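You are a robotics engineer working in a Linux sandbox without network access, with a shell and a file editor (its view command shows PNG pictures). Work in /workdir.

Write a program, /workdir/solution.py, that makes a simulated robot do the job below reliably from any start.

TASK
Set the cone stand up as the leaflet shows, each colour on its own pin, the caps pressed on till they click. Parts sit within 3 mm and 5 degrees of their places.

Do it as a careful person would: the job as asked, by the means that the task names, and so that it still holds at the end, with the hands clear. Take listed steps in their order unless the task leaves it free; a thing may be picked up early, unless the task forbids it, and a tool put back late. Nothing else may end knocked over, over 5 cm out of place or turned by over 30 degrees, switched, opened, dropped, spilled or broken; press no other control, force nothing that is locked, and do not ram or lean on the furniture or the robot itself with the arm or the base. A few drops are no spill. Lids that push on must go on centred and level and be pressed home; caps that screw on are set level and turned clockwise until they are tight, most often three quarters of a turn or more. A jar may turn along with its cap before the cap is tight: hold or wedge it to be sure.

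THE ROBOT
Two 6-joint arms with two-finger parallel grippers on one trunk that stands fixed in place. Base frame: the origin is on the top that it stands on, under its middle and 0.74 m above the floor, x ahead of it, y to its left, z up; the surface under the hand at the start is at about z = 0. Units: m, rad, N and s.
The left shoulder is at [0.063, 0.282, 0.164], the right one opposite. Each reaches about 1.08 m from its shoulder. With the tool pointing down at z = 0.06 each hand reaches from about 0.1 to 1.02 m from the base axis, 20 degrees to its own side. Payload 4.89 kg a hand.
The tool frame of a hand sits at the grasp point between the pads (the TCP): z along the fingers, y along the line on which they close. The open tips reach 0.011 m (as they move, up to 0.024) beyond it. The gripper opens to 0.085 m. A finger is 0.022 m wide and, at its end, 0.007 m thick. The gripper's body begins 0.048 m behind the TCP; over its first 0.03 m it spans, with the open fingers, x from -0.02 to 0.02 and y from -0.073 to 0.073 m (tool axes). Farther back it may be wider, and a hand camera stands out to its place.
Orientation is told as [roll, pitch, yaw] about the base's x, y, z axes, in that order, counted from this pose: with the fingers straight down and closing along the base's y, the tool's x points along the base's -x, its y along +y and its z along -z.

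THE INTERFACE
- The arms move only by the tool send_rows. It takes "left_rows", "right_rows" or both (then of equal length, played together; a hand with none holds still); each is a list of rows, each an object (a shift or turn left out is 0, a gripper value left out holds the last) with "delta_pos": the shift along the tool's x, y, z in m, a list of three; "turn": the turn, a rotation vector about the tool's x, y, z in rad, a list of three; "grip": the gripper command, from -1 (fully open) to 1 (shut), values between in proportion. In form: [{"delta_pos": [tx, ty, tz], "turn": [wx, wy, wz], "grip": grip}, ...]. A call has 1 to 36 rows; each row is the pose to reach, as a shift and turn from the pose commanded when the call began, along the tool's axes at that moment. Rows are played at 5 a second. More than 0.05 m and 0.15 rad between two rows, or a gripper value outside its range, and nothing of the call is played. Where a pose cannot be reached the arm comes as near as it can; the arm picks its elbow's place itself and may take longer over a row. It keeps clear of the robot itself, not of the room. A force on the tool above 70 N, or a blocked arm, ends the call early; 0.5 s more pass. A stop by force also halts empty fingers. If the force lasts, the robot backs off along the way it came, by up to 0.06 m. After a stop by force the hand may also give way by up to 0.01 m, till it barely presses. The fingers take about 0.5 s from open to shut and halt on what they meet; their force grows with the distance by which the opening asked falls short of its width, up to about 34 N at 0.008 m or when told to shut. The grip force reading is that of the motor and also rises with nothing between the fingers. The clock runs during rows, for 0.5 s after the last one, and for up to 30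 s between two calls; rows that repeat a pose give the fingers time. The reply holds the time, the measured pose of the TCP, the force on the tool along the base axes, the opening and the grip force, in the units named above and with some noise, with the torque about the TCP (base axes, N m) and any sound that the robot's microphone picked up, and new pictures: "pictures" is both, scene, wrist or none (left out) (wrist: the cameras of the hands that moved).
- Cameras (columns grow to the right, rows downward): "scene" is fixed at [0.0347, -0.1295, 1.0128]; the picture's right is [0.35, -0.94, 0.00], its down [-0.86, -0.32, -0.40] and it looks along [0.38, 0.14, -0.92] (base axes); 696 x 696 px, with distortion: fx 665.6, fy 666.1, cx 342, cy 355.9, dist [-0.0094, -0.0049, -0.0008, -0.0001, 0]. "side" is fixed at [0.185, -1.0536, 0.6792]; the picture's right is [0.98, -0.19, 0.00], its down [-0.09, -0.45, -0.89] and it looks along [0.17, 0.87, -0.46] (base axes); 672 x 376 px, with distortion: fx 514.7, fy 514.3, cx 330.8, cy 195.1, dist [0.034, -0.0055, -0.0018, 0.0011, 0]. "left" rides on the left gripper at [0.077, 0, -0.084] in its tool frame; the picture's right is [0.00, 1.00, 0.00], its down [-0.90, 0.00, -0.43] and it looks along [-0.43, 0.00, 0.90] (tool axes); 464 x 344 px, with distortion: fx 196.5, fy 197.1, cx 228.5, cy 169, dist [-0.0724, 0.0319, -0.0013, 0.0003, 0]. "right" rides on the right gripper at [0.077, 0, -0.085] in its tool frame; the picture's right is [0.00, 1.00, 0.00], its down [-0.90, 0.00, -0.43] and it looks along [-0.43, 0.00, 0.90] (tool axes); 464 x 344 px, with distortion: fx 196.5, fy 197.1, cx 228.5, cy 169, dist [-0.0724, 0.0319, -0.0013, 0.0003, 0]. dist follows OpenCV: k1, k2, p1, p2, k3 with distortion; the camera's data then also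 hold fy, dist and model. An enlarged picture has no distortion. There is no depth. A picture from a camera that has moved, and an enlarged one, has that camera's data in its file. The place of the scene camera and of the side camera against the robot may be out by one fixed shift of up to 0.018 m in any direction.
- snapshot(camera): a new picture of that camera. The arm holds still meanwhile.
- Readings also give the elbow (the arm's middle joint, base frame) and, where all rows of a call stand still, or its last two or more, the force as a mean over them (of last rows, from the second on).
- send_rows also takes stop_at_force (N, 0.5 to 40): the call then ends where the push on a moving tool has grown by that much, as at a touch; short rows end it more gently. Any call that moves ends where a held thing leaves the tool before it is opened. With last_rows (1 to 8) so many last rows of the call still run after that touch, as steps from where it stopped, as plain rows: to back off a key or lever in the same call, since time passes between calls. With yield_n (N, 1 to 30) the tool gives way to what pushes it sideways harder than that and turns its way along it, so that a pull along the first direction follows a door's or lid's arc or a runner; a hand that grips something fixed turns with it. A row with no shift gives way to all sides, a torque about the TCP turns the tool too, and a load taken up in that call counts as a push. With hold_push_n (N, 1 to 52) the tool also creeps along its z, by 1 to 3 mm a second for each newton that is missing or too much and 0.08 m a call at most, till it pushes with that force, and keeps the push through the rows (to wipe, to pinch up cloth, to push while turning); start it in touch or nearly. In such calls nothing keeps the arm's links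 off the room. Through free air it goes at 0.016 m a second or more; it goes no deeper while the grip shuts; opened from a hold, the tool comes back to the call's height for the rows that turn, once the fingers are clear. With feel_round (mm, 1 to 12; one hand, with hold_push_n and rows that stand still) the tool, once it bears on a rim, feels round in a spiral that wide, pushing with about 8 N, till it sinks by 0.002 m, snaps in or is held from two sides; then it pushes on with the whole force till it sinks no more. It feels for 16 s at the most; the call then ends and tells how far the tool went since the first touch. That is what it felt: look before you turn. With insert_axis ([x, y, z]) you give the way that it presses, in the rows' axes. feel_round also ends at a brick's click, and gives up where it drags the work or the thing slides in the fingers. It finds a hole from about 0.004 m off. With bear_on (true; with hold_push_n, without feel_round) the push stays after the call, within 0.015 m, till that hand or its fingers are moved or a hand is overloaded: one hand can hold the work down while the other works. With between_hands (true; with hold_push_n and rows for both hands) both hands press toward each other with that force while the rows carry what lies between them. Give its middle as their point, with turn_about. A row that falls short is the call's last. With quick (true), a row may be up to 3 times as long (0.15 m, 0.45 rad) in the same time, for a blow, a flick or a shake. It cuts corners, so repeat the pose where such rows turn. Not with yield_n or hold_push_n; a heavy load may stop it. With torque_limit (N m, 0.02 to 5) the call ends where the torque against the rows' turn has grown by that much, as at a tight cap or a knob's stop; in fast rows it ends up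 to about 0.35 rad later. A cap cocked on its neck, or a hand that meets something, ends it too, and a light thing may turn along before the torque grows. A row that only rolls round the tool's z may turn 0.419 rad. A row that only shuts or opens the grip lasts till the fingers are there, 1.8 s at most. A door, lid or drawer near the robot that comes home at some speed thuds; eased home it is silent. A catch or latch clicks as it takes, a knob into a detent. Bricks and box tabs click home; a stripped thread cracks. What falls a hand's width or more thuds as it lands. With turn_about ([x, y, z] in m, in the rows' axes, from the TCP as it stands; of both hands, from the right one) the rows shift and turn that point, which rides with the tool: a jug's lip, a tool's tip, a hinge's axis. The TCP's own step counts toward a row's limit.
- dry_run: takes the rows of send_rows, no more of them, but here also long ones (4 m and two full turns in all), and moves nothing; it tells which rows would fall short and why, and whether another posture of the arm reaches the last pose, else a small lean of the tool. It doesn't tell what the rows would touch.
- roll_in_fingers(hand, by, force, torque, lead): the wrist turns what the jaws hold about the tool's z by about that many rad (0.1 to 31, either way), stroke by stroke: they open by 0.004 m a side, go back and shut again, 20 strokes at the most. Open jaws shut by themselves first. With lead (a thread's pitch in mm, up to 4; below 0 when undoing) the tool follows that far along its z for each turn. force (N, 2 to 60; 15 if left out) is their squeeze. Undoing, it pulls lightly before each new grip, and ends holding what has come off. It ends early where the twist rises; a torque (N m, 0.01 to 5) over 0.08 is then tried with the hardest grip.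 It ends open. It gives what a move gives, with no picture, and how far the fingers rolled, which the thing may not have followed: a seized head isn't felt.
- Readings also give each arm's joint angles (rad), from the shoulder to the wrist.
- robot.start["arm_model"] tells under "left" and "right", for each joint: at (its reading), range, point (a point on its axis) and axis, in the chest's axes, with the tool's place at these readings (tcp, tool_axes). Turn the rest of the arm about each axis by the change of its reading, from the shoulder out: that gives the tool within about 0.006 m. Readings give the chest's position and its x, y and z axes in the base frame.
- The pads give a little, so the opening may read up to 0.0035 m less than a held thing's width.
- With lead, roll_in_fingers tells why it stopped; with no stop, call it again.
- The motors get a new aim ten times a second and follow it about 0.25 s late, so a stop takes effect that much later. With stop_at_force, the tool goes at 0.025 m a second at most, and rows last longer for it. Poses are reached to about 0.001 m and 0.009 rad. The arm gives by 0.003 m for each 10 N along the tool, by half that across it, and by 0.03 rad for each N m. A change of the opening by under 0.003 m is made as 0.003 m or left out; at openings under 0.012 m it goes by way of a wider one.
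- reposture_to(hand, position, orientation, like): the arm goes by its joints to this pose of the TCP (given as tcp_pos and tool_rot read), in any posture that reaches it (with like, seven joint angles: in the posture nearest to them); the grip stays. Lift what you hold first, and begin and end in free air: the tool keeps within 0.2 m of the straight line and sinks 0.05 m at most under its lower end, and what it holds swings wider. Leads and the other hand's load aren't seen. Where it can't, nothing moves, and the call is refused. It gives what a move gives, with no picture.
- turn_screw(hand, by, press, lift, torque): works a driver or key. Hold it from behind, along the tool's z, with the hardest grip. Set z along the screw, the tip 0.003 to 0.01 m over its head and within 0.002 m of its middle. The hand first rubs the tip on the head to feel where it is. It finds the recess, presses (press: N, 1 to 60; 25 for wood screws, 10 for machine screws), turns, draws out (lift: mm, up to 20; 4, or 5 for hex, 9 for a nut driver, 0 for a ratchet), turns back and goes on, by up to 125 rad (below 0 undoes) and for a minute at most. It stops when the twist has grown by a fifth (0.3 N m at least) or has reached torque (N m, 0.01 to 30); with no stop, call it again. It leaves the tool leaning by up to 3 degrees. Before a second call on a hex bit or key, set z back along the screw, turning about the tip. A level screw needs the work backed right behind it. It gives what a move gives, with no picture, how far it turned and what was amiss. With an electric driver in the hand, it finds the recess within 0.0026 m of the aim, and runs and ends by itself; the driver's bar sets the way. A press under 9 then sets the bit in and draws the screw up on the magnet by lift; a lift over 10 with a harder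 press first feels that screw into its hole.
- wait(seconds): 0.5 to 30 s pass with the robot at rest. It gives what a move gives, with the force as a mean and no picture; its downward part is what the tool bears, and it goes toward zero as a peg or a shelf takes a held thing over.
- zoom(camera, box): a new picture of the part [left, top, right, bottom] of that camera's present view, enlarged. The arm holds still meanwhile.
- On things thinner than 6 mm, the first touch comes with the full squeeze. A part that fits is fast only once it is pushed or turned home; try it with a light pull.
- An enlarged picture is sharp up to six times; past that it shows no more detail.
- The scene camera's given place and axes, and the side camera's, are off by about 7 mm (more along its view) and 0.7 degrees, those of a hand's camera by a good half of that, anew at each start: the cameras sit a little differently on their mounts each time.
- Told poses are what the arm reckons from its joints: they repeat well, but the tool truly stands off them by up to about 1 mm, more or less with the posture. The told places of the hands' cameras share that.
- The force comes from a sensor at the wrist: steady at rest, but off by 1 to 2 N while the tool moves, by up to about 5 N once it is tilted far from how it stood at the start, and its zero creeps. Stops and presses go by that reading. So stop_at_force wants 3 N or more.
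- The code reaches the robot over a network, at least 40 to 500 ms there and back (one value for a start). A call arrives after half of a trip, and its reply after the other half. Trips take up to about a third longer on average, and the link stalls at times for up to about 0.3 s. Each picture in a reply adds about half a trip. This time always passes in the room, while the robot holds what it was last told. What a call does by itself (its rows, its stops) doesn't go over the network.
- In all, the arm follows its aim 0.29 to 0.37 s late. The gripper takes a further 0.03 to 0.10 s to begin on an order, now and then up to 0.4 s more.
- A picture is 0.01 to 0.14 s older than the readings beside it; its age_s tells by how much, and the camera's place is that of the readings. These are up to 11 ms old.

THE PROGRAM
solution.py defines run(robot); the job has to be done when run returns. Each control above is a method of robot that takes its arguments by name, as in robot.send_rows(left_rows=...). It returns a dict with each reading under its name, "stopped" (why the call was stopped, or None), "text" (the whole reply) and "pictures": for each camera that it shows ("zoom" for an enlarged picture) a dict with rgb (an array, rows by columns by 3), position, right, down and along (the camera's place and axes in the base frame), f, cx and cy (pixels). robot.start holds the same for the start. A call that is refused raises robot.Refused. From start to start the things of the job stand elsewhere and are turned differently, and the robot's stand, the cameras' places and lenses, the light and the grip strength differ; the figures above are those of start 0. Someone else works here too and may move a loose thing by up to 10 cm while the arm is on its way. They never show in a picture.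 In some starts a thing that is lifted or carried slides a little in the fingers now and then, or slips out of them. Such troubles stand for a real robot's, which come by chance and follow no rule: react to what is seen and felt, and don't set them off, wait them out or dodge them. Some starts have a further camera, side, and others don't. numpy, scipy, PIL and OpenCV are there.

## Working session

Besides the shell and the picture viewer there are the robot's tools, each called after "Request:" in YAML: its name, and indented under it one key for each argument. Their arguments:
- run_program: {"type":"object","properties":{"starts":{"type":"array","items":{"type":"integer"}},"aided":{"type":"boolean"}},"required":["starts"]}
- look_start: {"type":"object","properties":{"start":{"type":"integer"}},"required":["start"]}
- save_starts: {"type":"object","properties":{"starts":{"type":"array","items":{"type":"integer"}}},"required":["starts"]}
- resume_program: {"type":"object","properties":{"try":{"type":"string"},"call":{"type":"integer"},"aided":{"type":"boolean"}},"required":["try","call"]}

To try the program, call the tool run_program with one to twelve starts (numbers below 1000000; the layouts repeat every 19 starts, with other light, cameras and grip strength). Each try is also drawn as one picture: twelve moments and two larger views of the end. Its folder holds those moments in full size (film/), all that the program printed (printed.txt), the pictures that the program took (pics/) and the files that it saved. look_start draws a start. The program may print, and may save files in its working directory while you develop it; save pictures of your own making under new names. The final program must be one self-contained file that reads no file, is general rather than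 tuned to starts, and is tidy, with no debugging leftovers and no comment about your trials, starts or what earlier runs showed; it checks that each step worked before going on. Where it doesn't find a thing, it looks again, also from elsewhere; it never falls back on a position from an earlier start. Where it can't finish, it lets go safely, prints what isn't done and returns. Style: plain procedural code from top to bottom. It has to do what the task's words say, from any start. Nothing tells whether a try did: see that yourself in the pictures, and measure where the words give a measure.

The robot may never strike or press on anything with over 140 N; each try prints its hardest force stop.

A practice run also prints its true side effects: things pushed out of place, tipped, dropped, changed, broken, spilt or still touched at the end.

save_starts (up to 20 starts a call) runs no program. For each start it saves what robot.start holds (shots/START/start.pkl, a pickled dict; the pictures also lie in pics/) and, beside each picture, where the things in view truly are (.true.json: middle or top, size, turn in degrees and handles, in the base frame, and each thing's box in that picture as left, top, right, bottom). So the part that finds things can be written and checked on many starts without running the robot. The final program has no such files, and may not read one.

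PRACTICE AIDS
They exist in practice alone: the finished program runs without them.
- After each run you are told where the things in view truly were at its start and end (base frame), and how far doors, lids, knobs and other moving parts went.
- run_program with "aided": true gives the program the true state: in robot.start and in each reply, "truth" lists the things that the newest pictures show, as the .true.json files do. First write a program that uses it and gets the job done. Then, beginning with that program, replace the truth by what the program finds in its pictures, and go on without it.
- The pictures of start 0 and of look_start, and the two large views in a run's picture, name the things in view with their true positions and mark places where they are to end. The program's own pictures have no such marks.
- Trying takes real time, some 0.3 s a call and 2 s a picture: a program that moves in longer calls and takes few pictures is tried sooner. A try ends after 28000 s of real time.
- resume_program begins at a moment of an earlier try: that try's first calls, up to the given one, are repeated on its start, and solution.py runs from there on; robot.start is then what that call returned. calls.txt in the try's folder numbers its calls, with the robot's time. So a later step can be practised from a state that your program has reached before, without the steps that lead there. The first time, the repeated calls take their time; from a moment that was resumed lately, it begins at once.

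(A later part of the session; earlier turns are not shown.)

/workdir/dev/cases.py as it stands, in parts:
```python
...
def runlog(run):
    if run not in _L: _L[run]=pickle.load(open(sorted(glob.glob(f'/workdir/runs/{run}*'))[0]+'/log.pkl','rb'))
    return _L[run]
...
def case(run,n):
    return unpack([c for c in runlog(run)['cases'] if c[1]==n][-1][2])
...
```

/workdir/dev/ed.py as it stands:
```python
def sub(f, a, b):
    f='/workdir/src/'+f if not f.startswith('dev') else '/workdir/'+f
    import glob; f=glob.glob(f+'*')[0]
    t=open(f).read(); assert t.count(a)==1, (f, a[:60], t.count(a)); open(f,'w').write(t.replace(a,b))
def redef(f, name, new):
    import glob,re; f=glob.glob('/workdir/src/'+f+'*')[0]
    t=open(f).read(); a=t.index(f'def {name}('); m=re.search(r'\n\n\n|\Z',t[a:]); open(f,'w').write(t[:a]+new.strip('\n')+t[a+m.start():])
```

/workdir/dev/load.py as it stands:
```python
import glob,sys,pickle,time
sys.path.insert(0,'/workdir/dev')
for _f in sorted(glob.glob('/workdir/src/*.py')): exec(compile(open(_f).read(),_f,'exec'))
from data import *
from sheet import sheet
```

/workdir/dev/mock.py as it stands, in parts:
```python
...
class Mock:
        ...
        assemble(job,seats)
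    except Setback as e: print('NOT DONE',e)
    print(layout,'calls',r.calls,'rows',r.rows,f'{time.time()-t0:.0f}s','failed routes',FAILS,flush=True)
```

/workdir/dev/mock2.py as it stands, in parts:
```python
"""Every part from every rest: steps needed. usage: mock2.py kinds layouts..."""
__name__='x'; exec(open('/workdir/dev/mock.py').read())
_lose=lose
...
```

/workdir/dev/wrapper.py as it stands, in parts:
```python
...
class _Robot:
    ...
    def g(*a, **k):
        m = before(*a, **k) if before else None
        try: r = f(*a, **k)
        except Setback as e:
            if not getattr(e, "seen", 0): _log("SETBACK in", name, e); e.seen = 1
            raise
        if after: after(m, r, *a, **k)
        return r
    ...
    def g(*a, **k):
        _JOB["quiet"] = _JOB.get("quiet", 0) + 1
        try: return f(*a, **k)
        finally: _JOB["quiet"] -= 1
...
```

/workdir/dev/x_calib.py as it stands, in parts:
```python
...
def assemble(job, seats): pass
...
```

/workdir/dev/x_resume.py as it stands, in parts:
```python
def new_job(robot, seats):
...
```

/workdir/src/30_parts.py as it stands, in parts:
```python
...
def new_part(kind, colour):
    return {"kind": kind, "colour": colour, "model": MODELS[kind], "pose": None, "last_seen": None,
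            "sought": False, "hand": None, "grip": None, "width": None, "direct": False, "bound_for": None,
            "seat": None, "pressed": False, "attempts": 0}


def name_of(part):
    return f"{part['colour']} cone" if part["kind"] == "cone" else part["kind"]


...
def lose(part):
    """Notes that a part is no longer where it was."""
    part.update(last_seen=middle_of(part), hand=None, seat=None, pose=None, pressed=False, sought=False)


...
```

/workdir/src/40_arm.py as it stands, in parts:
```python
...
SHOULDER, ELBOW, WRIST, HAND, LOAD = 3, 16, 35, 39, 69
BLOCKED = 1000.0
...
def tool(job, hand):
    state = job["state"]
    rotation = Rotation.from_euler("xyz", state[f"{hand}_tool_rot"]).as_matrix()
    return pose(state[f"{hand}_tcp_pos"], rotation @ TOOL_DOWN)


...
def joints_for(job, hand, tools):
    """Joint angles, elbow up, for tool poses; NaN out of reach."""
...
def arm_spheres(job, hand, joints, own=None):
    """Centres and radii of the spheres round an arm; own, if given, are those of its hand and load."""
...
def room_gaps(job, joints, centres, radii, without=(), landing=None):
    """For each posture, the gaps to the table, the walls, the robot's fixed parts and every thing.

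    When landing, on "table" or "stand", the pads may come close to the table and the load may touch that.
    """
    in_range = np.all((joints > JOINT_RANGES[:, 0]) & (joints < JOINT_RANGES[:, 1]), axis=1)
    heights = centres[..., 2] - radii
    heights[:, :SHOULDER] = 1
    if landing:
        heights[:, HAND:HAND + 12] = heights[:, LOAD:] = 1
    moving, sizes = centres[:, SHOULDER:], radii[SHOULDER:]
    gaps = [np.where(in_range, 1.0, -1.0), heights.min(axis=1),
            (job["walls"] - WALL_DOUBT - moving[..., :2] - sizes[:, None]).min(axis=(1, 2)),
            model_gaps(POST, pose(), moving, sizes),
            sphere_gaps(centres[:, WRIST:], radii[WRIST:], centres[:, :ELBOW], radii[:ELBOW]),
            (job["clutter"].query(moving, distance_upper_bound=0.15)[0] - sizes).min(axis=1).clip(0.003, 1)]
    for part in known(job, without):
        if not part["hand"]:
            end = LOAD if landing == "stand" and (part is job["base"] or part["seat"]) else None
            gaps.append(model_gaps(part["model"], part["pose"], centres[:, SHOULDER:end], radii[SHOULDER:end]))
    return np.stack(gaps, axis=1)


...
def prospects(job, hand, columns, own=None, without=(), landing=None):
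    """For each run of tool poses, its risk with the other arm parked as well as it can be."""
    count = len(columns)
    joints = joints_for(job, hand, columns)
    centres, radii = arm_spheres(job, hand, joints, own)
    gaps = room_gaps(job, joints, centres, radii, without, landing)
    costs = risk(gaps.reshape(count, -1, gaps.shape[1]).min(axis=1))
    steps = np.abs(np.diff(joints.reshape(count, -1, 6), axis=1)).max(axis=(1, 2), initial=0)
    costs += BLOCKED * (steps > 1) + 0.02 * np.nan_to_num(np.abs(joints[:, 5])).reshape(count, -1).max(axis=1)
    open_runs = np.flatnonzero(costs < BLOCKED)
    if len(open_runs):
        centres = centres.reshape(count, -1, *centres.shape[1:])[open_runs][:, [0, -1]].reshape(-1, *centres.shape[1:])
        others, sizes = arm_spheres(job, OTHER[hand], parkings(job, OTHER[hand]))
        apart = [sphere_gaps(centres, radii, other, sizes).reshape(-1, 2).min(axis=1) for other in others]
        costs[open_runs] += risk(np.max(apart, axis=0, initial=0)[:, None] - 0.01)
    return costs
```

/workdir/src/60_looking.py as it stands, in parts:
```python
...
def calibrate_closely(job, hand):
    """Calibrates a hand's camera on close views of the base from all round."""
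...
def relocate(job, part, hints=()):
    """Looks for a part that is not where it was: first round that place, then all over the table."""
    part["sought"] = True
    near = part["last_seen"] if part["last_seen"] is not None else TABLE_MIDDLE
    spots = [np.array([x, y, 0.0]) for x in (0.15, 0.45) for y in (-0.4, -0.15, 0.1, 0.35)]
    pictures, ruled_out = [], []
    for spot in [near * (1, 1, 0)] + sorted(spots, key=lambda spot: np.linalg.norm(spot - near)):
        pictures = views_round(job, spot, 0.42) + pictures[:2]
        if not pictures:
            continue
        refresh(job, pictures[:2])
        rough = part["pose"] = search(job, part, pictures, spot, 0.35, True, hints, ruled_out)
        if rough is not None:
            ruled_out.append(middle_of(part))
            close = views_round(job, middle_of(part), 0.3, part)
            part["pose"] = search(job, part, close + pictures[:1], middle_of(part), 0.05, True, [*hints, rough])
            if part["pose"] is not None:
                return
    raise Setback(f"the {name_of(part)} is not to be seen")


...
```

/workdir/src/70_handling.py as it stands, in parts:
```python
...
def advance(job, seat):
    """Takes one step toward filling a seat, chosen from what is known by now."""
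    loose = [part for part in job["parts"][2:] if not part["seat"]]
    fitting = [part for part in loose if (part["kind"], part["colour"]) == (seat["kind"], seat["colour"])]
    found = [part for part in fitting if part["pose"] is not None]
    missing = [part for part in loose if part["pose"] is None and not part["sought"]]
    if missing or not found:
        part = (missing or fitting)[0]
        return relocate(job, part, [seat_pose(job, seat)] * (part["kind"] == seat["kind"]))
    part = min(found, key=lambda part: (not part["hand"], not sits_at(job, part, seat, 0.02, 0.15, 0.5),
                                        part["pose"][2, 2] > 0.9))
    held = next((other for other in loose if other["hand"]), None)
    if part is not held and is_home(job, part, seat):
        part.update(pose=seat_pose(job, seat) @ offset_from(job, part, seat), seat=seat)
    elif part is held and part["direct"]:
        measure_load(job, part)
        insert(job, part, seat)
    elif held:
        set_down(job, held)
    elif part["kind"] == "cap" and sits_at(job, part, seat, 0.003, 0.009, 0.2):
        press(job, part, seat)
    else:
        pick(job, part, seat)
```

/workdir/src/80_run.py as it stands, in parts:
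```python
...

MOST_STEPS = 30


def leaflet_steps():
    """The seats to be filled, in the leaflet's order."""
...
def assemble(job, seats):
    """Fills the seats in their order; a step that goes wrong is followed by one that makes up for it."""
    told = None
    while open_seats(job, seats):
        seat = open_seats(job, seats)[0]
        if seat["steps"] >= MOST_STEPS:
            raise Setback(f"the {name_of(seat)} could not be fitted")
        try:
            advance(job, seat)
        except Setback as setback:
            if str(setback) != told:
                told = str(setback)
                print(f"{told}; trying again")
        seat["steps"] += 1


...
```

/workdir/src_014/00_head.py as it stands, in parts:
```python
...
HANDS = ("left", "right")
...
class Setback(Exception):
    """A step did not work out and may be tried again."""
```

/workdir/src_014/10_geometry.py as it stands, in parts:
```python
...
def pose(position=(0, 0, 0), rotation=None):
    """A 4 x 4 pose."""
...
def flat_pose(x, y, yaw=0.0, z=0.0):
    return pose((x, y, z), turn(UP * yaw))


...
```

Request:
run_program:
  starts: [87,88,89,90,91,92]

```text
start 87: the program ran to its end; ended at 9516 s after 4378 calls; force stops 0; side effects: none; picture: runs/030_start87/film.png
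truly, at the start (base frame, m): stand base middle [0.349, -0.078, 0.073], turned -91.0 degrees; cone holder middle [0.164, 0.24, 0.021], turned -16.0 degrees; red thread cone middle [0.214, -0.428, 0.057], turned -27.0 degrees; cone holder middle [0.351, 0.251, 0.021], turned -59.0 degrees; teal thread cone middle [0.309, -0.323, 0.057], turned 13.0 degrees; cone holder middle [0.347, 0.169, 0.021], turned -103.0 degrees; yellow thread cone middle [0.161, -0.054, 0.057], turned 166.0 degrees; square mast middle [0.242, -0.001, 0.006], turned 51.0 degrees; thread guide middle [0.458, 0.179, 0.022], turned -89.0 degrees; cone cap middle [0.097, -0.207, 0.007], turned 125.0 degrees; cone cap middle [0.416, -0.35, 0.007], turned 65.0 degrees; cone cap middle [0.171, -0.16, 0.007], turned 78.0 degrees; leaflet middle [0.609, 0.291, 0.133], turned -89.0 degrees; press spindle middle [0.398, -0.55, 0.069], turned -90.0 degrees
truly, at the end (base frame, m): stand base middle [0.349, -0.078, 0.073], turned -91.0 degrees; cone holder middle [0.329, -0.16, 0.039], turned -33.0 degrees; red thread cone middle [0.332, 0.006, 0.079], turned 89.0 degrees; cone holder middle [0.33, -0.078, 0.039], turned 10.0 degrees; teal thread cone middle [0.331, -0.079, 0.079], turned -170.0 degrees; cone holder middle [0.332, 0.005, 0.039], turned 149.0 degrees; yellow thread cone middle [0.329, -0.16, 0.079], turned 136.0 degrees; square mast middle [0.242, -0.001, 0.006], turned 169.0 degrees; thread guide middle [0.458, 0.179, 0.022], turned -89.0 degrees; cone cap middle [0.123, -0.411, 0.007], turned -146.0 degrees; cone cap middle [0.332, 0.004, 0.142], turned 164.0 degrees; cone cap middle [0.331, -0.078, 0.142], turned 152.0 degrees; leaflet middle [0.609, 0.291, 0.133], turned -89.0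 degrees; press spindle middle [0.398, -0.55, 0.069], turned -90.0 degrees
test drop; trying again
the fingers missed the red cone; trying again
test drop; trying again
the teal cone is not where it was; trying again
the teal cone has slid in the fingers; trying again
test drop; trying again
the cap is not to be seen; trying again
Stopping: the cap could not be fitted
Not done: cap, mast, guide

start 88: the program ran to its end; ended at 1496 s after 941 calls; force stops 0; side effects: none; picture: runs/030_start88/film.png
truly, at the start (base frame, m): stand base middle [0.333, 0.025, 0.073], turned -74.0 degrees; cone holder middle [0.111, 0.185, 0.021], turned -23.0 degrees; red thread cone middle [0.144, -0.241, 0.057], turned -178.0 degrees; cone holder middle [0.196, 0.216, 0.021], turned 89.0 degrees; teal thread cone middle [0.494, -0.075, 0.057], turned -58.0 degrees; cone holder middle [0.23, 0.335, 0.021], turned 22.0 degrees; yellow thread cone middle [0.465, -0.261, 0.057], turned 89.0 degrees; square mast middle [0.198, 0.045, 0.006], turned 56.0 degrees; thread guide middle [0.408, 0.302, 0.022], turned 63.0 degrees; cone cap middle [0.139, 0.067, 0.007], turned -61.0 degrees; cone cap middle [0.374, -0.162, 0.007], turned 93.0 degrees; cone cap middle [0.104, -0.022, 0.007], turned -82.0 degrees; leaflet middle [0.585, 0.31, 0.133], turned -90.0 degrees; press spindle middle [0.348, -0.5, 0.069], turned -90.0 degrees
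truly, at the end (base frame, m): stand base middle [0.333, 0.025, 0.073], turned -74.0 degrees; cone holder middle [0.315, 0.02, 0.039], turned -143.0 degrees; red thread cone middle [0.293, 0.097, 0.079], turned 2.0 degrees; cone holder middle [0.293, 0.098, 0.039], turned 59.0 degrees; teal thread cone middle [0.314, 0.02, 0.079], turned 32.0 degrees; cone holder middle [0.338, -0.059, 0.039], turned -16.0 degrees; yellow thread cone middle [0.338, -0.058, 0.079], turned 93.0 degrees; square mast middle [0.375, 0.036, 0.143], turned -74.0 degrees; thread guide middle [0.375, 0.036, 0.265], turned -74.0 degrees; cone cap middle [0.316, 0.02, 0.142], turned 107.0 degrees; cone cap middle [0.293, 0.099, 0.142], turned -53.0 degrees; cone cap middle [0.338, -0.059, 0.142], turned 134.0 degrees; leaflet middle [0.585, 0.31, 0.133], turned -90.0 degrees; press spindle middle [0.348, -0.5, 0.069], turned -90.0 degrees
test drop; trying again
The cone stand is set up.

start 89: the program ran to its end; ended at 1572 s after 975 calls; force stops 0; side effects: none; picture: runs/030_start89/film.png
truly, at the start (base frame, m): stand base middle [0.388, -0.002, 0.073], turned -84.0 degrees; cone holder middle [0.325, 0.4, 0.021], turned 44.0 degrees; red thread cone middle [0.523, -0.31, 0.057], turned 79.0 degrees; cone holder middle [0.193, 0.326, 0.021], turned 46.0 degrees; teal thread cone middle [0.151, -0.135, 0.057], turned -136.0 degrees; cone holder middle [0.387, 0.238, 0.021], turned 157.0 degrees; yellow thread cone middle [0.553, -0.199, 0.057], turned 167.0 degrees; square mast middle [0.225, 0.082, 0.006], turned 44.0 degrees; thread guide middle [0.466, 0.273, 0.022], turned -91.0 degrees; cone cap middle [0.338, -0.315, 0.007], turned 63.0 degrees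; cone cap middle [0.546, -0.017, 0.007], turned -15.0 degrees; cone cap middle [0.183, -0.267, 0.007], turned -167.0 degrees; leaflet middle [0.613, 0.318, 0.133], turned -90.0 degrees; press spindle middle [0.398, -0.5, 0.069], turned -90.0 degrees; punch die middle [0.288, -0.455, 0.015], turned -90.0 degrees; cup die middle [0.288, -0.53, 0.01], turned -90.0 degrees
truly, at the end (base frame, m): stand base middle [0.388, -0.002, 0.073], turned -84.0 degrees; cone holder middle [0.362, 0.078, 0.039], turned 122.0 degrees; red thread cone middle [0.363, 0.078, 0.079], turned -152.0 degrees; cone holder middle [0.38, -0.086, 0.039], turned -16.0 degrees; teal thread cone middle [0.369, -0.005, 0.079], turned -130.0 degrees; cone holder middle [0.37, -0.004, 0.039], turned 168.0 degrees; yellow thread cone middle [0.379, -0.084, 0.079], turned 79.0 degrees; square mast middle [0.432, 0.003, 0.143], turned 96.0 degrees; thread guide middle [0.432, 0.003, 0.265], turned -84.0 degrees; cone cap middle [0.379, -0.086, 0.142], turned 0.0 degrees; cone cap middle [0.362, 0.077, 0.142], turned 164.0 degrees; cone cap middle [0.37, -0.004, 0.142], turned -167.0 degrees; press spindle middle [0.398, -0.5, 0.069], turned -90.0 degrees; leaflet middle [0.613, 0.318, 0.133], turned -90.0 degrees; punch die middle [0.288, -0.455, 0.015], turned -90.0 degrees
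test drop; trying again
the red cone is not where it was; trying again
the teal cone is not where it was; trying again
test drop; trying again
The cone stand is set up.

start 90: the program ran to its end; ended at 2816 s after 1444 calls; force stops 0; side effects: none; picture: runs/030_start90/film.png
truly, at the start (base frame, m): stand base middle [0.565, -0.083, 0.073], turned 168.0 degrees; cone holder middle [0.285, 0.156, 0.021], turned 87.0 degrees; red thread cone middle [0.231, -0.248, 0.057], turned 51.0 degrees; cone holder middle [0.404, 0.266, 0.021], turned 154.0 degrees; teal thread cone middle [0.382, -0.177, 0.057], turned -93.0 degrees; cone holder middle [0.302, 0.012, 0.021], turned 15.0 degrees; yellow thread cone middle [0.405, -0.288, 0.057], turned -40.0 degrees; square mast middle [0.216, -0.027, 0.006], turned 55.0 degrees; thread guide middle [0.423, 0.111, 0.022], turned 56.0 degrees; cone cap middle [0.288, -0.073, 0.007], turned 2.0 degrees; cone cap middle [0.561, -0.278, 0.007], turned -162.0 degrees; cone cap middle [0.279, 0.081, 0.007], turned 135.0 degrees; leaflet middle [0.619, 0.303, 0.133], turned -91.0 degrees; press spindle middle [0.398, -0.55, 0.069], turned -90.0 degrees; punch die middle [0.288, -0.505, 0.015], turned -90.0 degrees
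truly, at the end (base frame, m): stand base middle [0.565, -0.083, 0.073], turned 168.0 degrees; cone holder middle [0.489, -0.048, 0.039], turned -160.0 degrees; red thread cone middle [0.648, -0.081, 0.079], turned 0.0 degrees; cone holder middle [0.568, -0.065, 0.039], turned -70.0 degrees; teal thread cone middle [0.568, -0.065, 0.079], turned -22.0 degrees; cone holder middle [0.649, -0.082, 0.039], turned -39.0 degrees; yellow thread cone middle [0.488, -0.049, 0.079], turned -10.0 degrees; square mast middle [0.555, -0.125, 0.143], turned 78.0 degrees; thread guide middle [0.556, -0.125, 0.265], turned -12.0 degrees; cone cap middle [0.488, -0.048, 0.142], turned 73.0 degrees; cone cap middle [0.649, -0.082, 0.142], turned -88.0 degrees; cone cap middle [0.568, -0.065, 0.142], turned 96.0 degrees; press spindle middle [0.398, -0.55, 0.069], turned -90.0 degrees; leaflet middle [0.619, 0.303, 0.133], turned -91.0 degrees
the holder is not where it was; trying again
test drop; trying again
the holder cannot be made out in the fingers; trying again
the holder is not where it was; trying again
test drop; trying again
something has been moved; trying again
test drop; trying again
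the cap is not to be seen; trying again
test drop; trying again
the cap is not to be seen; trying again
test drop; trying again
The cone stand is set up.

start 91: the program ran to its end; ended at 1773 s after 1031 calls; force stops 0; side effects: none; picture: runs/030_start91/film.png
truly, at the start (base frame, m): stand base middle [0.409, 0.02, 0.073], turned -97.0 degrees; cone holder middle [0.363, 0.243, 0.021], turned -45.0 degrees; red thread cone middle [0.391, -0.292, 0.057], turned 103.0 degrees; cone holder middle [0.178, 0.261, 0.021], turned -165.0 degrees; teal thread cone middle [0.171, 0.048, 0.057], turned 143.0 degrees; cone holder middle [0.568, -0.021, 0.021], turned -172.0 degrees; yellow thread cone middle [0.434, -0.194, 0.057], turned 158.0 degrees; square mast middle [0.248, 0.095, 0.006], turned 56.0 degrees; thread guide middle [0.288, 0.368, 0.022], turned -164.0 degrees; cone cap middle [0.291, 0.066, 0.007], turned 156.0 degrees; cone cap middle [0.335, -0.161, 0.007], turned -166.0 degrees; cone cap middle [0.571, -0.131, 0.007], turned -178.0 degrees; leaflet middle [0.615, 0.407, 0.133], turned -94.0 degrees; press spindle middle [0.398, -0.45, 0.069], turned -90.0 degrees
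truly, at the end (base frame, m): stand base middle [0.424, 0.078, 0.073], turned -97.0 degrees; cone holder middle [0.416, 0.161, 0.039], turned -178.0 degrees; red thread cone middle [0.416, 0.162, 0.079], turned 57.0 degrees; cone holder middle [0.407, 0.08, 0.039], turned -121.0 degrees; teal thread cone middle [0.406, 0.08, 0.079], turned 15.0 degrees; cone holder middle [0.396, -0.002, 0.039], turned -71.0 degrees; yellow thread cone middle [0.397, 0.0, 0.079], turned 157.0 degrees; square mast middle [0.468, 0.072, 0.143], turned -96.0 degrees; thread guide middle [0.468, 0.073, 0.265], turned 86.0 degrees; cone cap middle [0.396, -0.002, 0.142], turned 80.0 degrees; cone cap middle [0.416, 0.161, 0.142], turned 135.0 degrees; cone cap middle [0.406, 0.08, 0.142], turned 89.0 degrees; leaflet middle [0.615, 0.407, 0.133], turned -94.0 degrees; press spindle middle [0.398, -0.45, 0.069], turned -90.0 degrees
test drop; trying again
the base had to be looked for; trying again
test drop; trying again
the mast is not where it was; trying again
test drop; trying again
the base had to be looked for; trying again
The cone stand is set up.

start 92: the program ran to its end; ended at 880 s after 466 calls; force stops 0; side effects: none; picture: runs/030_start92/film.png
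truly, at the start (base frame, m): stand base middle [0.396, 0.116, 0.073], turned 1.0 degrees; cone holder middle [0.22, 0.326, 0.021], turned 6.0 degrees; red thread cone middle [0.352, -0.153, 0.057], turned -170.0 degrees; cone holder middle [0.356, 0.269, 0.021], turned -27.0 degrees; teal thread cone middle [0.241, -0.041, 0.057], turned -92.0 degrees; cone holder middle [0.084, 0.096, 0.021], turned 115.0 degrees; yellow thread cone middle [0.207, -0.146, 0.057], turned 69.0 degrees; square mast middle [0.21, 0.134, 0.006], turned 67.0 degrees; thread guide middle [0.429, 0.319, 0.022], turned -94.0 degrees; cone cap middle [0.331, -0.236, 0.007], turned -178.0 degrees; cone cap middle [0.508, -0.051, 0.007], turned -68.0 degrees; cone cap middle [0.393, -0.054, 0.007], turned -109.0 degrees; leaflet middle [0.569, 0.438, 0.133], turned -93.0 degrees; press spindle middle [0.348, -0.4, 0.069], turned -90.0 degrees
truly, at the end (base frame, m): stand base middle [0.396, 0.116, 0.073], turned 1.0 degrees; cone holder middle [0.22, 0.326, 0.021], turned 6.0 degrees; red thread cone middle [0.352, -0.153, 0.057], turned -170.0 degrees; cone holder middle [0.356, 0.269, 0.021], turned -27.0 degrees; teal thread cone middle [0.241, -0.041, 0.057], turned -92.0 degrees; cone holder middle [0.313, 0.096, 0.039], turned 34.0 degrees; yellow thread cone middle [0.207, -0.146, 0.057], turned 69.0 degrees; square mast middle [0.21, 0.134, 0.006], turned 67.0 degrees; thread guide middle [0.429, 0.319, 0.022], turned -94.0 degrees; cone cap middle [0.331, -0.236, 0.007], turned -178.0 degrees; cone cap middle [0.508, -0.051, 0.007], turned -68.0 degrees; cone cap middle [0.393, -0.054, 0.007], turned -109.0 degrees; press spindle middle [0.348, -0.4, 0.069], turned -90.0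 degrees; leaflet middle [0.569, 0.438, 0.133], turned -93.0 degrees
test drop; trying again
the holder slipped out of the left hand; trying again
something has been moved; trying again
the fingers met something on their way to the holder; trying again
the holder slipped out of the right hand; trying again
Stopping: the holder could not be fitted
Not done: holder, holder, holder, red cone, teal cone, yellow cone, cap, cap, cap, mast, guide
```

```bash
cd /workdir && sed -n 20,110p runs/030_start92/dev.log | cut -c1-170; echo; grep -n "DROPPED" runs/030_start87/dev.log; grep -n -A14 "DROPPED cap" runs/030_start87/dev.log | tail -16 | cut -c1-150
```

```text
[118|194]   reply stopped in row 16 (left hand): the held thing left the tool; the commanded pose is now the None [0.4, 0.1, 0.0] [0.5008, -0.1983, 0.0661] 0.0
[118|198]   LOSE holder [ 499.8 -200.1   55.3]
[118|198] SETBACK in play the holder slipped out of the left hand
[128|213]   search #10 holder [ 499.3 -214.    20.4] up -1.00
[135|227]   search #12 holder [ 499.1 -213.6   20.4] up -1.00
[135|227]   plans [ 499.1 -213.6   20.4] ['12.56 right 45 False']
[141|249]   m#15 holder 0.90/1 [-0.5  1.  -0.3] [0 0 0] 
[144|254]   m#16 holder 0.90/1 [ 0.  -0.1 -0.2] [0 0 0] 
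[148|261]   SET DOWN holder
[154|299]   down 60.0 stop=False F=[-1.1, 1.6, -0.6] B[ 134.3 -451.4   45.2]
[155|306]   down 28.0 stop=True F=[-0.8, 1.5, 0.4] B[ 134.1 -451.5   26. ]
[156|307]   LOSE holder [ 525.5 -350.7   20.6]
[165|318]   search #17 holder [ 531.  -351.9   19.9] up -0.26
[172|334]   search #19 holder [ 531.2 -351.4   20.8] up -0.26
[172|334]   plans [ 531.2 -351.4   20.8] ['3.40 right 62 True']
[179|353]   LOSE holder [356.8 269.2  20.5]
[179|353] SETBACK in pick something has been moved
[188|365]   search #22 holder [356.9 268.8  20.4] up 1.00
[195|375]   search #24 holder [357.3 269.3  20.3] up 1.00
[195|375]   plans [ 531.2 -351.4   20.8] ['3.55 right 62 True']
[201|391]   LOSE holder [357.3 269.3  20.3]
[201|391] SETBACK in pick something has been moved
[210|402]   search #27 holder [356.9 268.9  20.4] up 1.00
[217|412]   search #29 holder [357.3 269.5  20.6] up 1.00
[217|412]   plans [ 531.2 -351.4   20.8] ['3.17 right 60 True']
[224|428]   m#32 holder 0.70/13 [-0.8 -1.3 -0.5] [0 0 1] 
[227|433]   m#33 holder 0.81/1 [-0.   0.4 -0.6] [0 0 0] 
[229|434]   reply stopped in row 4 (right hand): the arm was blocked (hand on something outside); the comman None [1.5, -1.4, 1.2] [0.522, -0.3636, 0.0737] 0.058
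[230|437]   LOSE holder [ 530.4 -352.3   19.7]
[230|437] SETBACK in pick the fingers met something on their way to the holder
[238|448]   search #34 holder [ 531.3 -352.3   19.8] up -0.26
[245|464]   search #36 holder [ 531.5 -351.7   20.4] up -0.26
[245|464]   plans [ 531.5 -351.7   20.4] ['4.00 right 61 True']
[253|485]   m#39 holder 0.80/13 [-1.7 -0.4 -0.4] [0 0 0] 
[256|490]   m#40 holder 0.80/1 [ 0.3  0.  -0.2] [0 0 1] 
[258|491]   reply stopped in row 7 (right hand): the arm was blocked (hand on something outside); the comman None [1.7, -0.7, 1.4] [0.5191, -0.3617, 0.065] 0.058
[259|495]   LOSE holder [ 530.2 -352.1   19.7]
[259|495] SETBACK in pick the fingers met something on their way to the holder
[267|505]   search #41 holder [ 531.3 -351.9   19.8] up -0.26
[274|519]   search #43 holder [ 531.4 -351.7   20.5] up -0.26
[274|519]   DRAG holder [ 531.4 -351.7   20.5] ['-6.1 left lean 10 [-15.5  58.    0. ]']
[282|565]   LOSE holder [ 531.4 -351.7   20.5]
[293|581]   search #46 holder [ 505.4 -340.7   19.8] up -0.26
[300|593]   search #48 holder [ 505.7 -340.5   20.1] up -0.26
[300|593]   plans [ 505.7 -340.5   20.1] ['3.23 right 60 True']
[307|613]   m#51 holder 0.77/13 [-0.9 -0.9 -0.3] [0 0 1] 
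[310|618]   m#52 holder 0.85/1 [-0.2 -0.2 -0.4] [0 0 0] 
[312|619]   reply stopped in row 8 (right hand): the arm was blocked (hand on something outside); the comman None [0.5, -1.0, 1.8] [0.5045, -0.362, 0.0462] 0.058
[313|622]   LOSE holder [ 504.6 -341.6   19.3]
[313|622] SETBACK in pick the fingers met something on their way to the holder
[320|629]   search #53 holder [ 505.3 -341.2   19.8] up -0.26
[327|643]   search #55 holder [ 505.8 -340.5   20.3] up -0.26
[327|643]   plans [ 505.8 -340.5   20.3] ['3.22 right 60 True']
[334|662]   m#58 holder 0.70/13 [-1.1 -1.  -0.5] [0 0 3] 
[337|667]   m#59 holder 0.86/1 [-0.1  0.1 -0.5] [0 0 1] 
[339|668]   reply stopped in row 8 (right hand): the arm was blocked (hand on something outside); the comman None [0.6, -1.0, 1.5] [0.514, -0.3601, 0.0551] 0.058
[340|672]   LOSE holder [ 504.7 -341.4   19.3]
[340|672] SETBACK in pick the fingers met something on their way to the holder
[347|679]   search #60 holder [ 505.6 -341.    19.8] up -0.26
[354|692]   search #62 holder [ 505.6 -340.4   20.1] up -0.26
[354|692]   plans [ 505.6 -340.4   20.1] ['4.01 right 60 True']
[361|710]   m#65 holder 0.70/13 [-0.8 -1.5 -0.4] [0 0 2] 
[364|715]   m#66 holder 0.85/1 [-0.2  0.5 -0.5] [0 0 0] 
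[366|716]   reply stopped in row 8 (right hand): the arm was blocked (hand on something outside); the comman None [1.4, -0.9, 1.3] [0.5146, -0.3605, 0.0522] 0.058
[367|721]   LOSE holder [ 504.7 -341.4   19.3]
[367|721] SETBACK in pick the fingers met something on their way to the holder
[374|728]   search #67 holder [ 505.4 -341.    19.8] up -0.26
[381|739]   search #69 holder [ 505.8 -340.4   20.1] up -0.26
[381|739]   plans [ 505.8 -340.4   20.1] ['3.65 right 47 True']
[387|756]   m#72 holder 0.81/1 [-1.1 -1.  -0.4] [-1  0  0] 
[390|761]   m#73 holder 0.89/1 [ 0.1  0.  -0.4] [0 0 0] 
[395|768]   m#74 holder* 0.75/5 [ 0.8  1.  -0.5] [ 2 10 -3] 
[396|768]   m#75 holder* 0.75/61 [ 0.7  0.9 -0.4] [ 2 11 -3] 
[401|774]   reply stopped in row 10 (right hand): the held thing left the tool; the commanded pose is now th thud [-1.2, 0.6, -0.1] [0.4767, -0.1768, 0.219] 0.0
[401|777]   LOSE holder [ 470.4 -167.8  206.9]
[401|777] SETBACK in play the holder slipped out of the right hand
[408|785]   search #76 holder [442.5 -87.4  20.4] up 1.00
[415|798]   search #78 holder [442.7 -87.1  20.6] up 1.00
[415|798]   plans [442.7 -87.1  20.6] ['0.73 left 35 True']
[422|818]   m#81 holder 0.80/1 [-0.9 -0.9 -0.3] [1 0 1] 
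[425|822]   m#82 holder 0.83/1 [-0.1  0.   0.1] [0 1 1] 
[430|829]   m#83 holder* 0.89/1 [ 0.  -0.3  0.1] [-2  1 -2] 
[435|836]   m#84 holder* 0.88/5 [0.8 1.  2.3] [ 8 -9  6] 
[442|842]   m#85 base 0.94/1 [-1.  -1.1 -0.1] [0 0 4] 
[443|842]   m#87 holder* 0.88/1 [ 0.4 -0.1 -0.1] [0 0 0] 
[449|851]   down 20.9 stop=False F=[-1.4, -2.6, 0.5] B[-82.6 -18.1 150.3]
[455|859]   down 10.2 stop=False F=[-0.6, -2.3, 1.8] B[-82.6 -18.  140.6]
[457|869]   down 116.6 stop=False F=[-1.5, -2.2, 0.5] B[-82.4 -18.3  24. ]
[458|872]   down 15.0 stop=True F=[-1.0, -2.2, 0.6] B[-82.6 -18.3  18.1]
[461|875]   m#88 holder 0.92/1 [-0.2 -0.3 -0. ] [1 0 0] B[-82.2 -18.3  18. ]
[462|875]   m#89 base 0.95/1 [ 0.2  0.  -0. ] [ 0  0 -1] 

11:[81|142] DROPPED holder [340.7  32.2 200.4]
59:[258|521] DROPPED holder [162.  239.3 202.7]
95:[366|721] DROPPED red cone [ 262.3 -402.2  359.3]
154:[587|1321] DROPPED teal cone [ 336.7 -223.3  404.5]
207:[759|1703] DROPPED cap [ 395.6 -252.   283.2]
231:[847|1863] DROPPED cap [ 187.4 -185.9  290. ]
--
231:[847|1863] DROPPED cap [ 187.4 -185.9  290. ]
232-[848|1865]   LOSE cap [ 187.4 -186.   289.9]
233-[848|1865] SETBACK in travel test drop
234-[857|1879]   search #166 cap [ -65.  -179.1   16. ] up 0.00
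235-[864|1898]   search #168 cap None
236-[872|1917]   search #171 cap None
237-[879|1931]   no route left [ 149.6 -300.2  304.8]
238-[881|1934]   no route left [ 149.6 -300.2  304.8]
239-[881|1934]   NO WAY left [ 149.6 -300.2  304.8]
240-[887|1945]   no route right [ 436.  -396.   432.9]
241-[887|1945]   no route right [ 252.7 -503.3  488.4]
242-[897|1966]   search #175 cap None
243-[907|2002]   search #180 cap None
244-[931|2053]   search #184 cap None
245-[938|2079]   search #189 cap None
```

View /workdir/runs/030_start92/film.png

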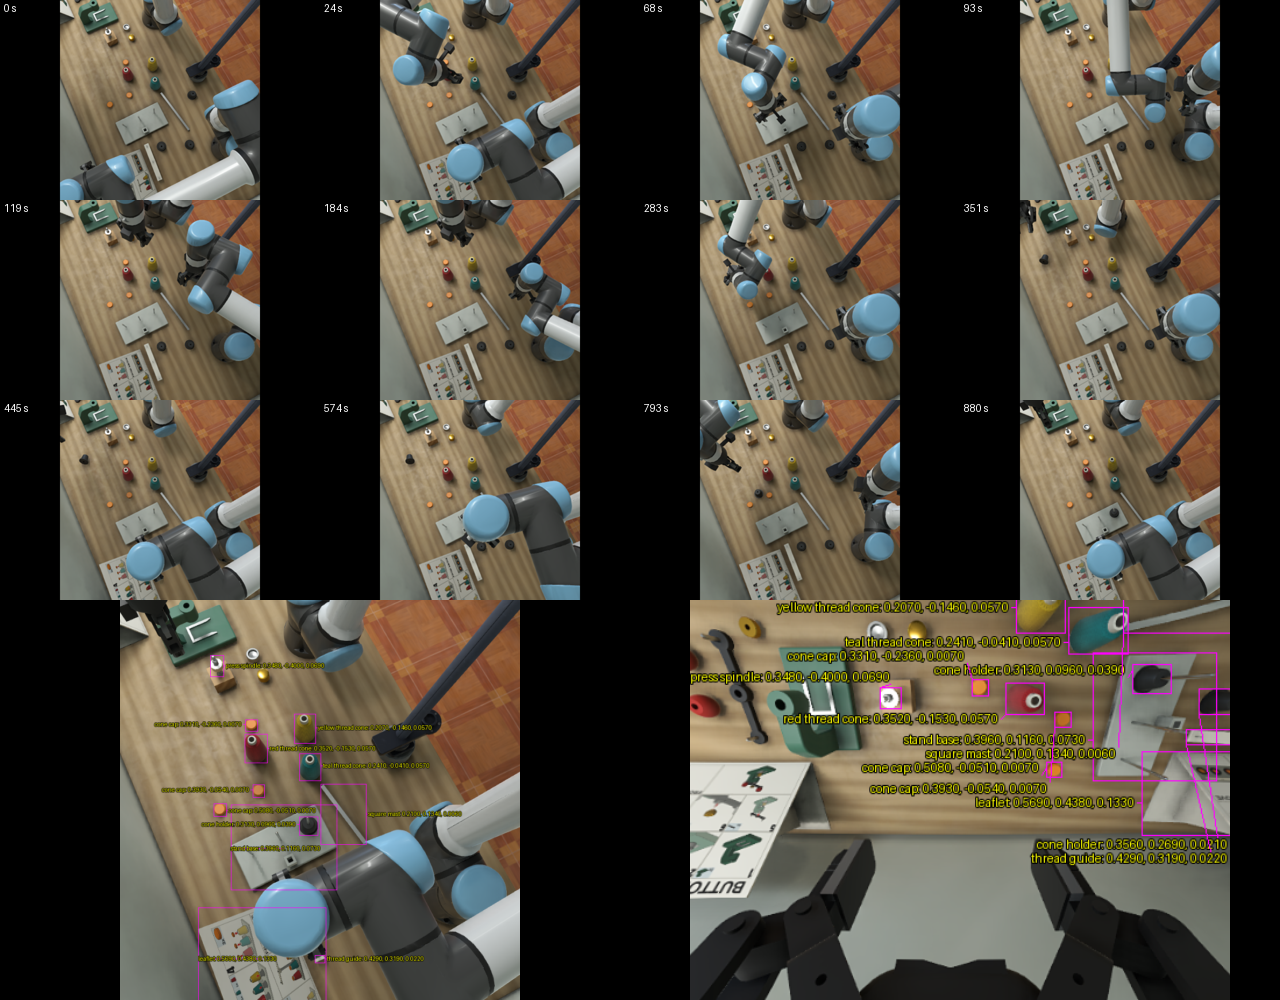

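```bash
cd /workdir && tail -1 runs/030_start87/dev.log; sed -n 234,300p runs/030_start87/dev.log | cut -c1-100 | grep -v "None$" | head -30; cat > /tmp/a.py <<'E'
exec(open('/workdir/dev/cases.py').read())
j=runlog('030_start87')['job']; print(j['feet'])
j=runlog('030_start92')['job']; D=j['clutter'].data[:-1]
im=np.full((500,900,3),255,np.uint8)
for p in D[np.argsort(D[:,2])]:
    cv2.circle(im,(int((0.1-p[1])*1000),int((0.7-p[0])*800)),4,(int(p[2]/0.3*255),0,255-int(p[2]/0.3*255)),-1)
cv2.circle(im,(int((0.1+0.3517)*1000),int((0.7-0.531)*800)),12,(0,150,0),2)
cv2.imwrite('/workdir/view/a.png',im[:,:,::-1])
for n in (32,39):
    job,part,pics,a=case('030_start92',n); T=tool(job,'right'); np.set_printoptions(precision=3); print(T[:3,3],T[:3,2])
    T=pose((0.52,-0.362,0.05),T[:3,:3]); jj=joints_for(job,'right',T); c,r=arm_spheres(job,'right',jj); g=job['clutter'].query(c[0])[0]-r; print(g.min(),g.argmin(),c[0][g.argmin()])
E
OMP_NUM_THREADS=1 python3 /tmp/a.py
```

```text
[4378|9516] END real 4726s
[857|1879]   search #166 cap [ -65.  -179.1   16. ] up 0.00
[879|1931]   no route left [ 149.6 -300.2  304.8]
[881|1934]   no route left [ 149.6 -300.2  304.8]
[881|1934]   NO WAY left [ 149.6 -300.2  304.8]
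[887|1945]   no route right [ 436.  -396.   432.9]
[887|1945]   no route right [ 252.7 -503.3  488.4]
[957|2121]   no route right [156.6 341.9 320.5]
[963|2131]   no route left [356.8 187.9 432.9]
[963|2131]   no route left [221.7 286.  488.4]
[982|2164] SETBACK in relocate the cap is not to be seen
[982|2164]   plans [ 169.  -161.1    6.7] ['1.35 right 20 True']
[989|2173]   m#206 cap 0.92/1 [ 1.3  0.6 -0.1] [0 0 0] 
[992|2179]   m#207 cap 0.92/1 [-0.1 -0.  -0.2] [0 0 0] 
[997|2187]   m#208 cap* 0.96/1 [-0.1 -1.1 -0.3] [ 0 -2  0] 
[1002|2196]   m#209 cap* 0.93/1 [-0.9  2.1 -0.1] [-3  1 -1] 
[1009|2202]   m#210 base 0.96/1 [-0.  -0.8  0.1] [0 0 3] 
[1010|2202]   m#212 cap* 0.92/1 [0.2 0.3 0. ] [-1 -1  0] 
[1012|2209]   down 21.3 stop=False F=[0.8, -0.4, 0.8] B[ -0.1 -17.6 149.9]
[1016|2217]   down 9.7 stop=False F=[1.1, 0.1, 0.0] B[ -0.3 -18.  140.3]
[1017|2217]   reply None snap [-3.6, -5.2, 25.8] [0.331, -0.0743, 0.1618] 0.0316
[1018|2222]   down 14.1 stop=False F=[1.0, 3.6, 0.5] B[ -0.4 -17.9 135.1]
[1021|2225]   m#213 cap 0.93/1 [ 0.5 -0.   0. ] [-8  0  0] B[  0.  -17.5 135.2]
[1022|2225]   m#214 base 0.96/1 [ 0.7 -0.3 -0.5] [ 0  0 -3] 
[1022|2225] FILL cap orange [ 82. -18.] real 1604s
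[1031|2243]   search #215 cap [ -58.7 -177.5   16. ] up -0.00
[1120|2446] SETBACK in relocate the cap is not to be seen
[1147|2507]   no route right [ 436.  -396.   432.9]
[1147|2507]   no route right [ 252.7 -503.3  488.4]
[1226|2698]   no route left [221.7 286.  488.4]
[1226|2698]   no route left [356.8 187.9 432.9]
{'left': array([0.1, 0.4, 0. ]), 'right': array([ 0.1, -0.4,  0. ])}
[ 0.521 -0.367  0.125] [ 0.483  0.718 -0.502]
-0.04615770389926327 36 [ 0.366 -0.504  0.181]
[ 0.519 -0.366  0.129] [ 0.635  0.607 -0.477]
-0.04524856936483865 34 [ 0.292 -0.444  0.149]
```

View /workdir/runs/030_start87/film.png

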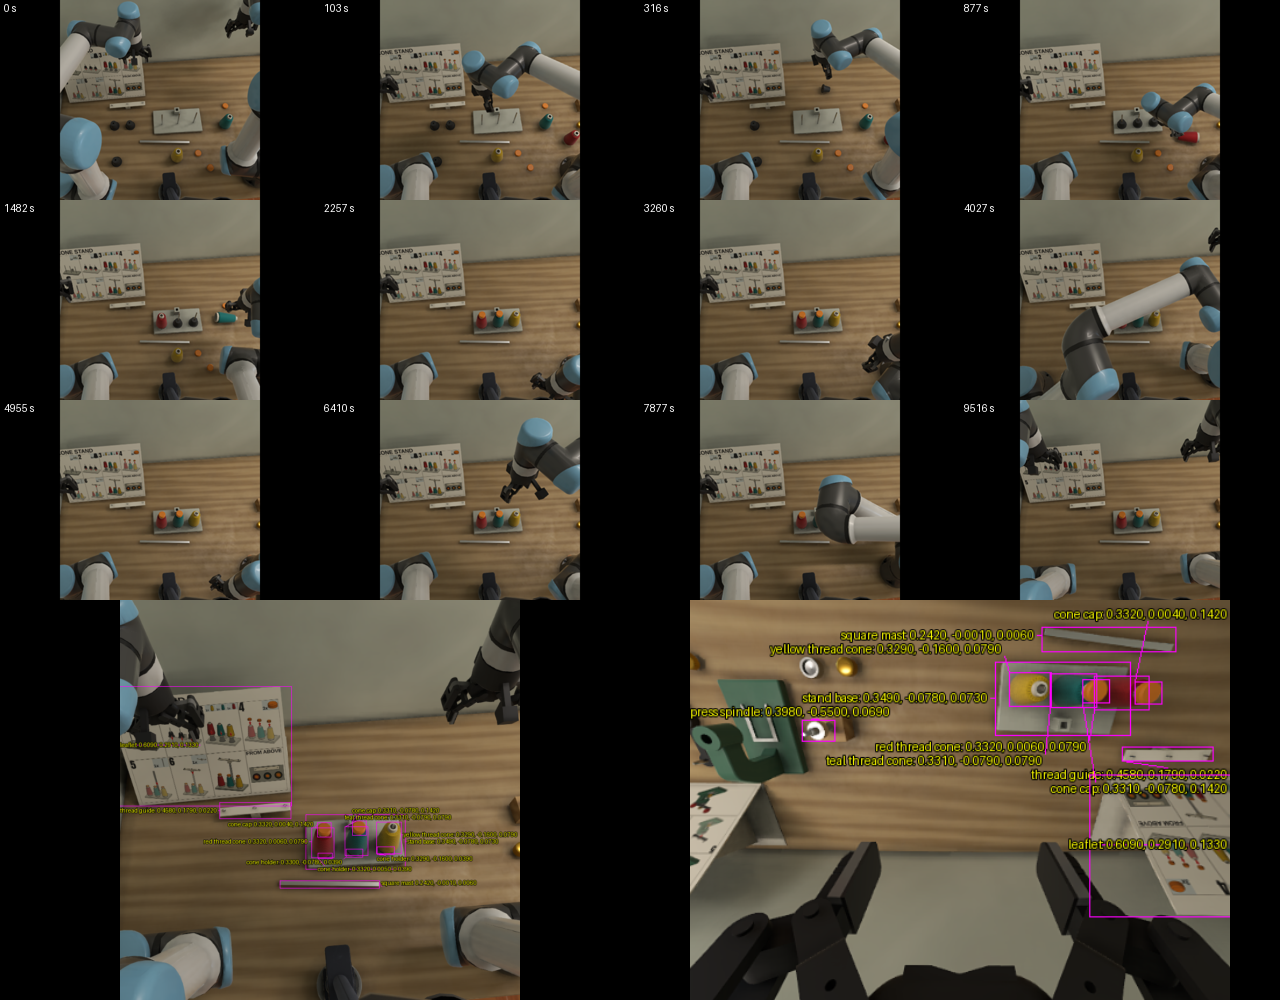

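```bash
cd /workdir && python3 - <<'E'
exec(open('/workdir/dev/ed.py').read())
sub('40','''    """For each posture, the gaps to the table, the walls, the robot's fixed parts and every thing.
''','''    """For each posture, the gaps to the clutter, the table, the walls, the robot's fixed parts and every thing.
''')
sub('40','''    gaps = [np.where(in_range, 1.0, -1.0), heights.min(axis=1),
''','''    gaps = [(job["clutter"].query(moving, distance_upper_bound=0.15)[0] - sizes).min(axis=1).clip(None, 1),
            np.where(in_range, 1.0, -1.0), heights.min(axis=1),
''')
sub('40','''radii[:ELBOW]),
            (job["clutter"].query(moving, distance_upper_bound=0.15)[0] - sizes).min(axis=1).clip(0.003, 1)]
''','''radii[:ELBOW])]
''')
redef('40','risk','''def danger(gaps):
    """A cost that rises as a gap closes."""
    return np.exp(-gaps.clip(-0.04) / 0.012)


def risk(gaps):
    """A cost for each posture, very high where a gap is shut; the clutter's map errs on the safe side."""
    return danger(gaps).sum(axis=-1) + BLOCKED * (gaps[..., 1:].min(axis=-1) < 0.001)
''')
sub('40','''        costs[open_runs] += risk(np.max(apart, axis=0, initial=0)[:, None] - 0.01)
''','''        widest = np.max(apart, axis=0, initial=0) - 0.01
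        costs[open_runs] += danger(widest) + BLOCKED * (widest < 0.001)
''')
sub('30','"sought": False,','"searches": 0,')
sub('30','pressed=False, sought=False)','pressed=False, searches=0)')
sub('60','''    part["sought"] = True
''','')
sub('60','''    raise Setback(f"the {name_of(part)} is not to be seen")
''','''    part["searches"] += 1
    raise Setback(f"the {name_of(part)} is not to be seen")
''')
sub('70','not part["sought"]','not part["searches"]')
sub('80','MOST_STEPS = 30\n','MOST_STEPS, MOST_SEARCHES = 50, 6\n')
sub('80','''        if seat["steps"] >= MOST_STEPS:''','''        if seat["steps"] >= MOST_STEPS or any(part["searches"] >= MOST_SEARCHES for part in job["parts"]):''')
E
grep -n "sought" src/*.py dev/*.py | cut -c1-140
cat > dev/mock3.py <<'E'
"""Mock on the worlds (with their real clutter maps) of natural runs."""
_argv=list(__import__('sys').argv); __name__='x'
exec(open('/workdir/dev/mock.py').read())
import zlib
runs={}
for d in sorted(glob.glob('/workdir/runs/0[123]*_start*/log.pkl')):
    n=int(d.split('/')[-2][:3])
    if n in (20,21,22,27,28) or n<13: continue
    runs[int(d.split('start')[1].split('/')[0])%19]=d
for layout in [int(a) for a in _argv[1:]]:
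    if layout not in runs: print(layout,'none'); continue
    old=pickle.loads(zlib.decompress([c for c in pickle.load(open(runs[layout],'rb'))['cases'] if c[0]=='hunt'][0][2]))[0]
    r=Mock(layout); seats=leaflet_steps(); job=r.job=new_job(r,seats); job['walls']=old['walls']; job['clutter']=old['clutter']; job['feet']=old['feet']
    for p,o in zip(job['parts'],old['parts']): p['pose']=o['pose']
    seats=[s for s in seats]
    for p in job['parts']:
        if p['pose'] is None: print('missing',name_of(p)); p['pose']=flat_pose(0.55,-0.2)
    FAILS.clear(); r.seat=None; worst=[9]; _put=r.put
    def put(h,T):
        _put(h,T); j=joints_for(job,h,T); worst[0]=min(worst[0],room_gaps(job,j,*arm_spheres(job,h,j))[0,0])
    r.put=put; t0=time.time()
    try:
        for h in HANDS: calibrate_closely(job,h)
        assemble(job,seats)
    except Setback as e: print('NOT DONE',e)
    print(layout,runs[layout].split('/')[-2],'calls',r.calls,'rows',r.rows,f'{time.time()-t0:.0f}s clutter {worst[0]*1e3:.0f}','failed routes',FAILS,flush=True)
E
(OMP_NUM_THREADS=1 python3 dev/mock3.py 0 1 2 3 4 5 6 7 8 9 > /tmp/m1.txt 2>&1 &) ; OMP_NUM_THREADS=1 python3 dev/mock3.py 10 11 12 13 14 15 16 17 18 > /tmp/m2.txt 2>&1; sleep 25; cut -c1-200 /tmp/m1.txt /tmp/m2.txt
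```

```text
dev/mock2.py:8:    part['pose']=shifted(resting(part['kind'],R),middle_of(part,at)*(1,1,0)); part['sought']=True
0 026_start76 calls 254 rows 1909 13s clutter 45 failed routes []
1 026_start77 calls 264 rows 1972 14s clutter -3 failed routes []
2 026_start78 calls 261 rows 1882 15s clutter 5 failed routes []
3 026_start79 calls 256 rows 1938 13s clutter 5 failed routes []
4 026_start80 calls 264 rows 1911 11s clutter -17 failed routes []
5 026_start81 calls 274 rows 2049 13s clutter -13 failed routes []
6 026_start82 calls 254 rows 1865 10s clutter 2 failed routes []
7 026_start83 calls 260 rows 1953 18s clutter -19 failed routes []
8 029_start84 calls 257 rows 1926 13s clutter -12 failed routes [('left', [0.41, 0.29, 0.43]), ('left', [0.22, 0.29, 0.49]), ('left', [0.25, 0.34, 0.49]), ('left', [0.44, 0.4, 0.43])]
9 029_start85 calls 262 rows 1904 12s clutter 11 failed routes []
10 029_start86 calls 261 rows 1906 17s clutter 19 failed routes [('right', [0.34, -0.67, 0.43]), ('right', [0.42, -0.54, 0.43]), ('right', [0.25, -0.5, 0.49]), ('right', [0.27, -0.42, 0.49])]
11 030_start87 calls 262 rows 1973 11s clutter 10 failed routes []
12 030_start88 calls 260 rows 1947 11s clutter 75 failed routes []
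13 030_start89 calls 259 rows 1882 13s clutter -1 failed routes []
14 030_start90 calls 258 rows 1985 14s clutter 14 failed routes []
15 030_start91 calls 261 rows 1909 12s clutter 4 failed routes []
16 030_start92 calls 258 rows 1833 13s clutter 12 failed routes []
17 025_start74 calls 254 rows 1937 11s clutter -3 failed routes []
18 025_start75 calls 257 rows 1888 14s clutter 3 failed routes []
```

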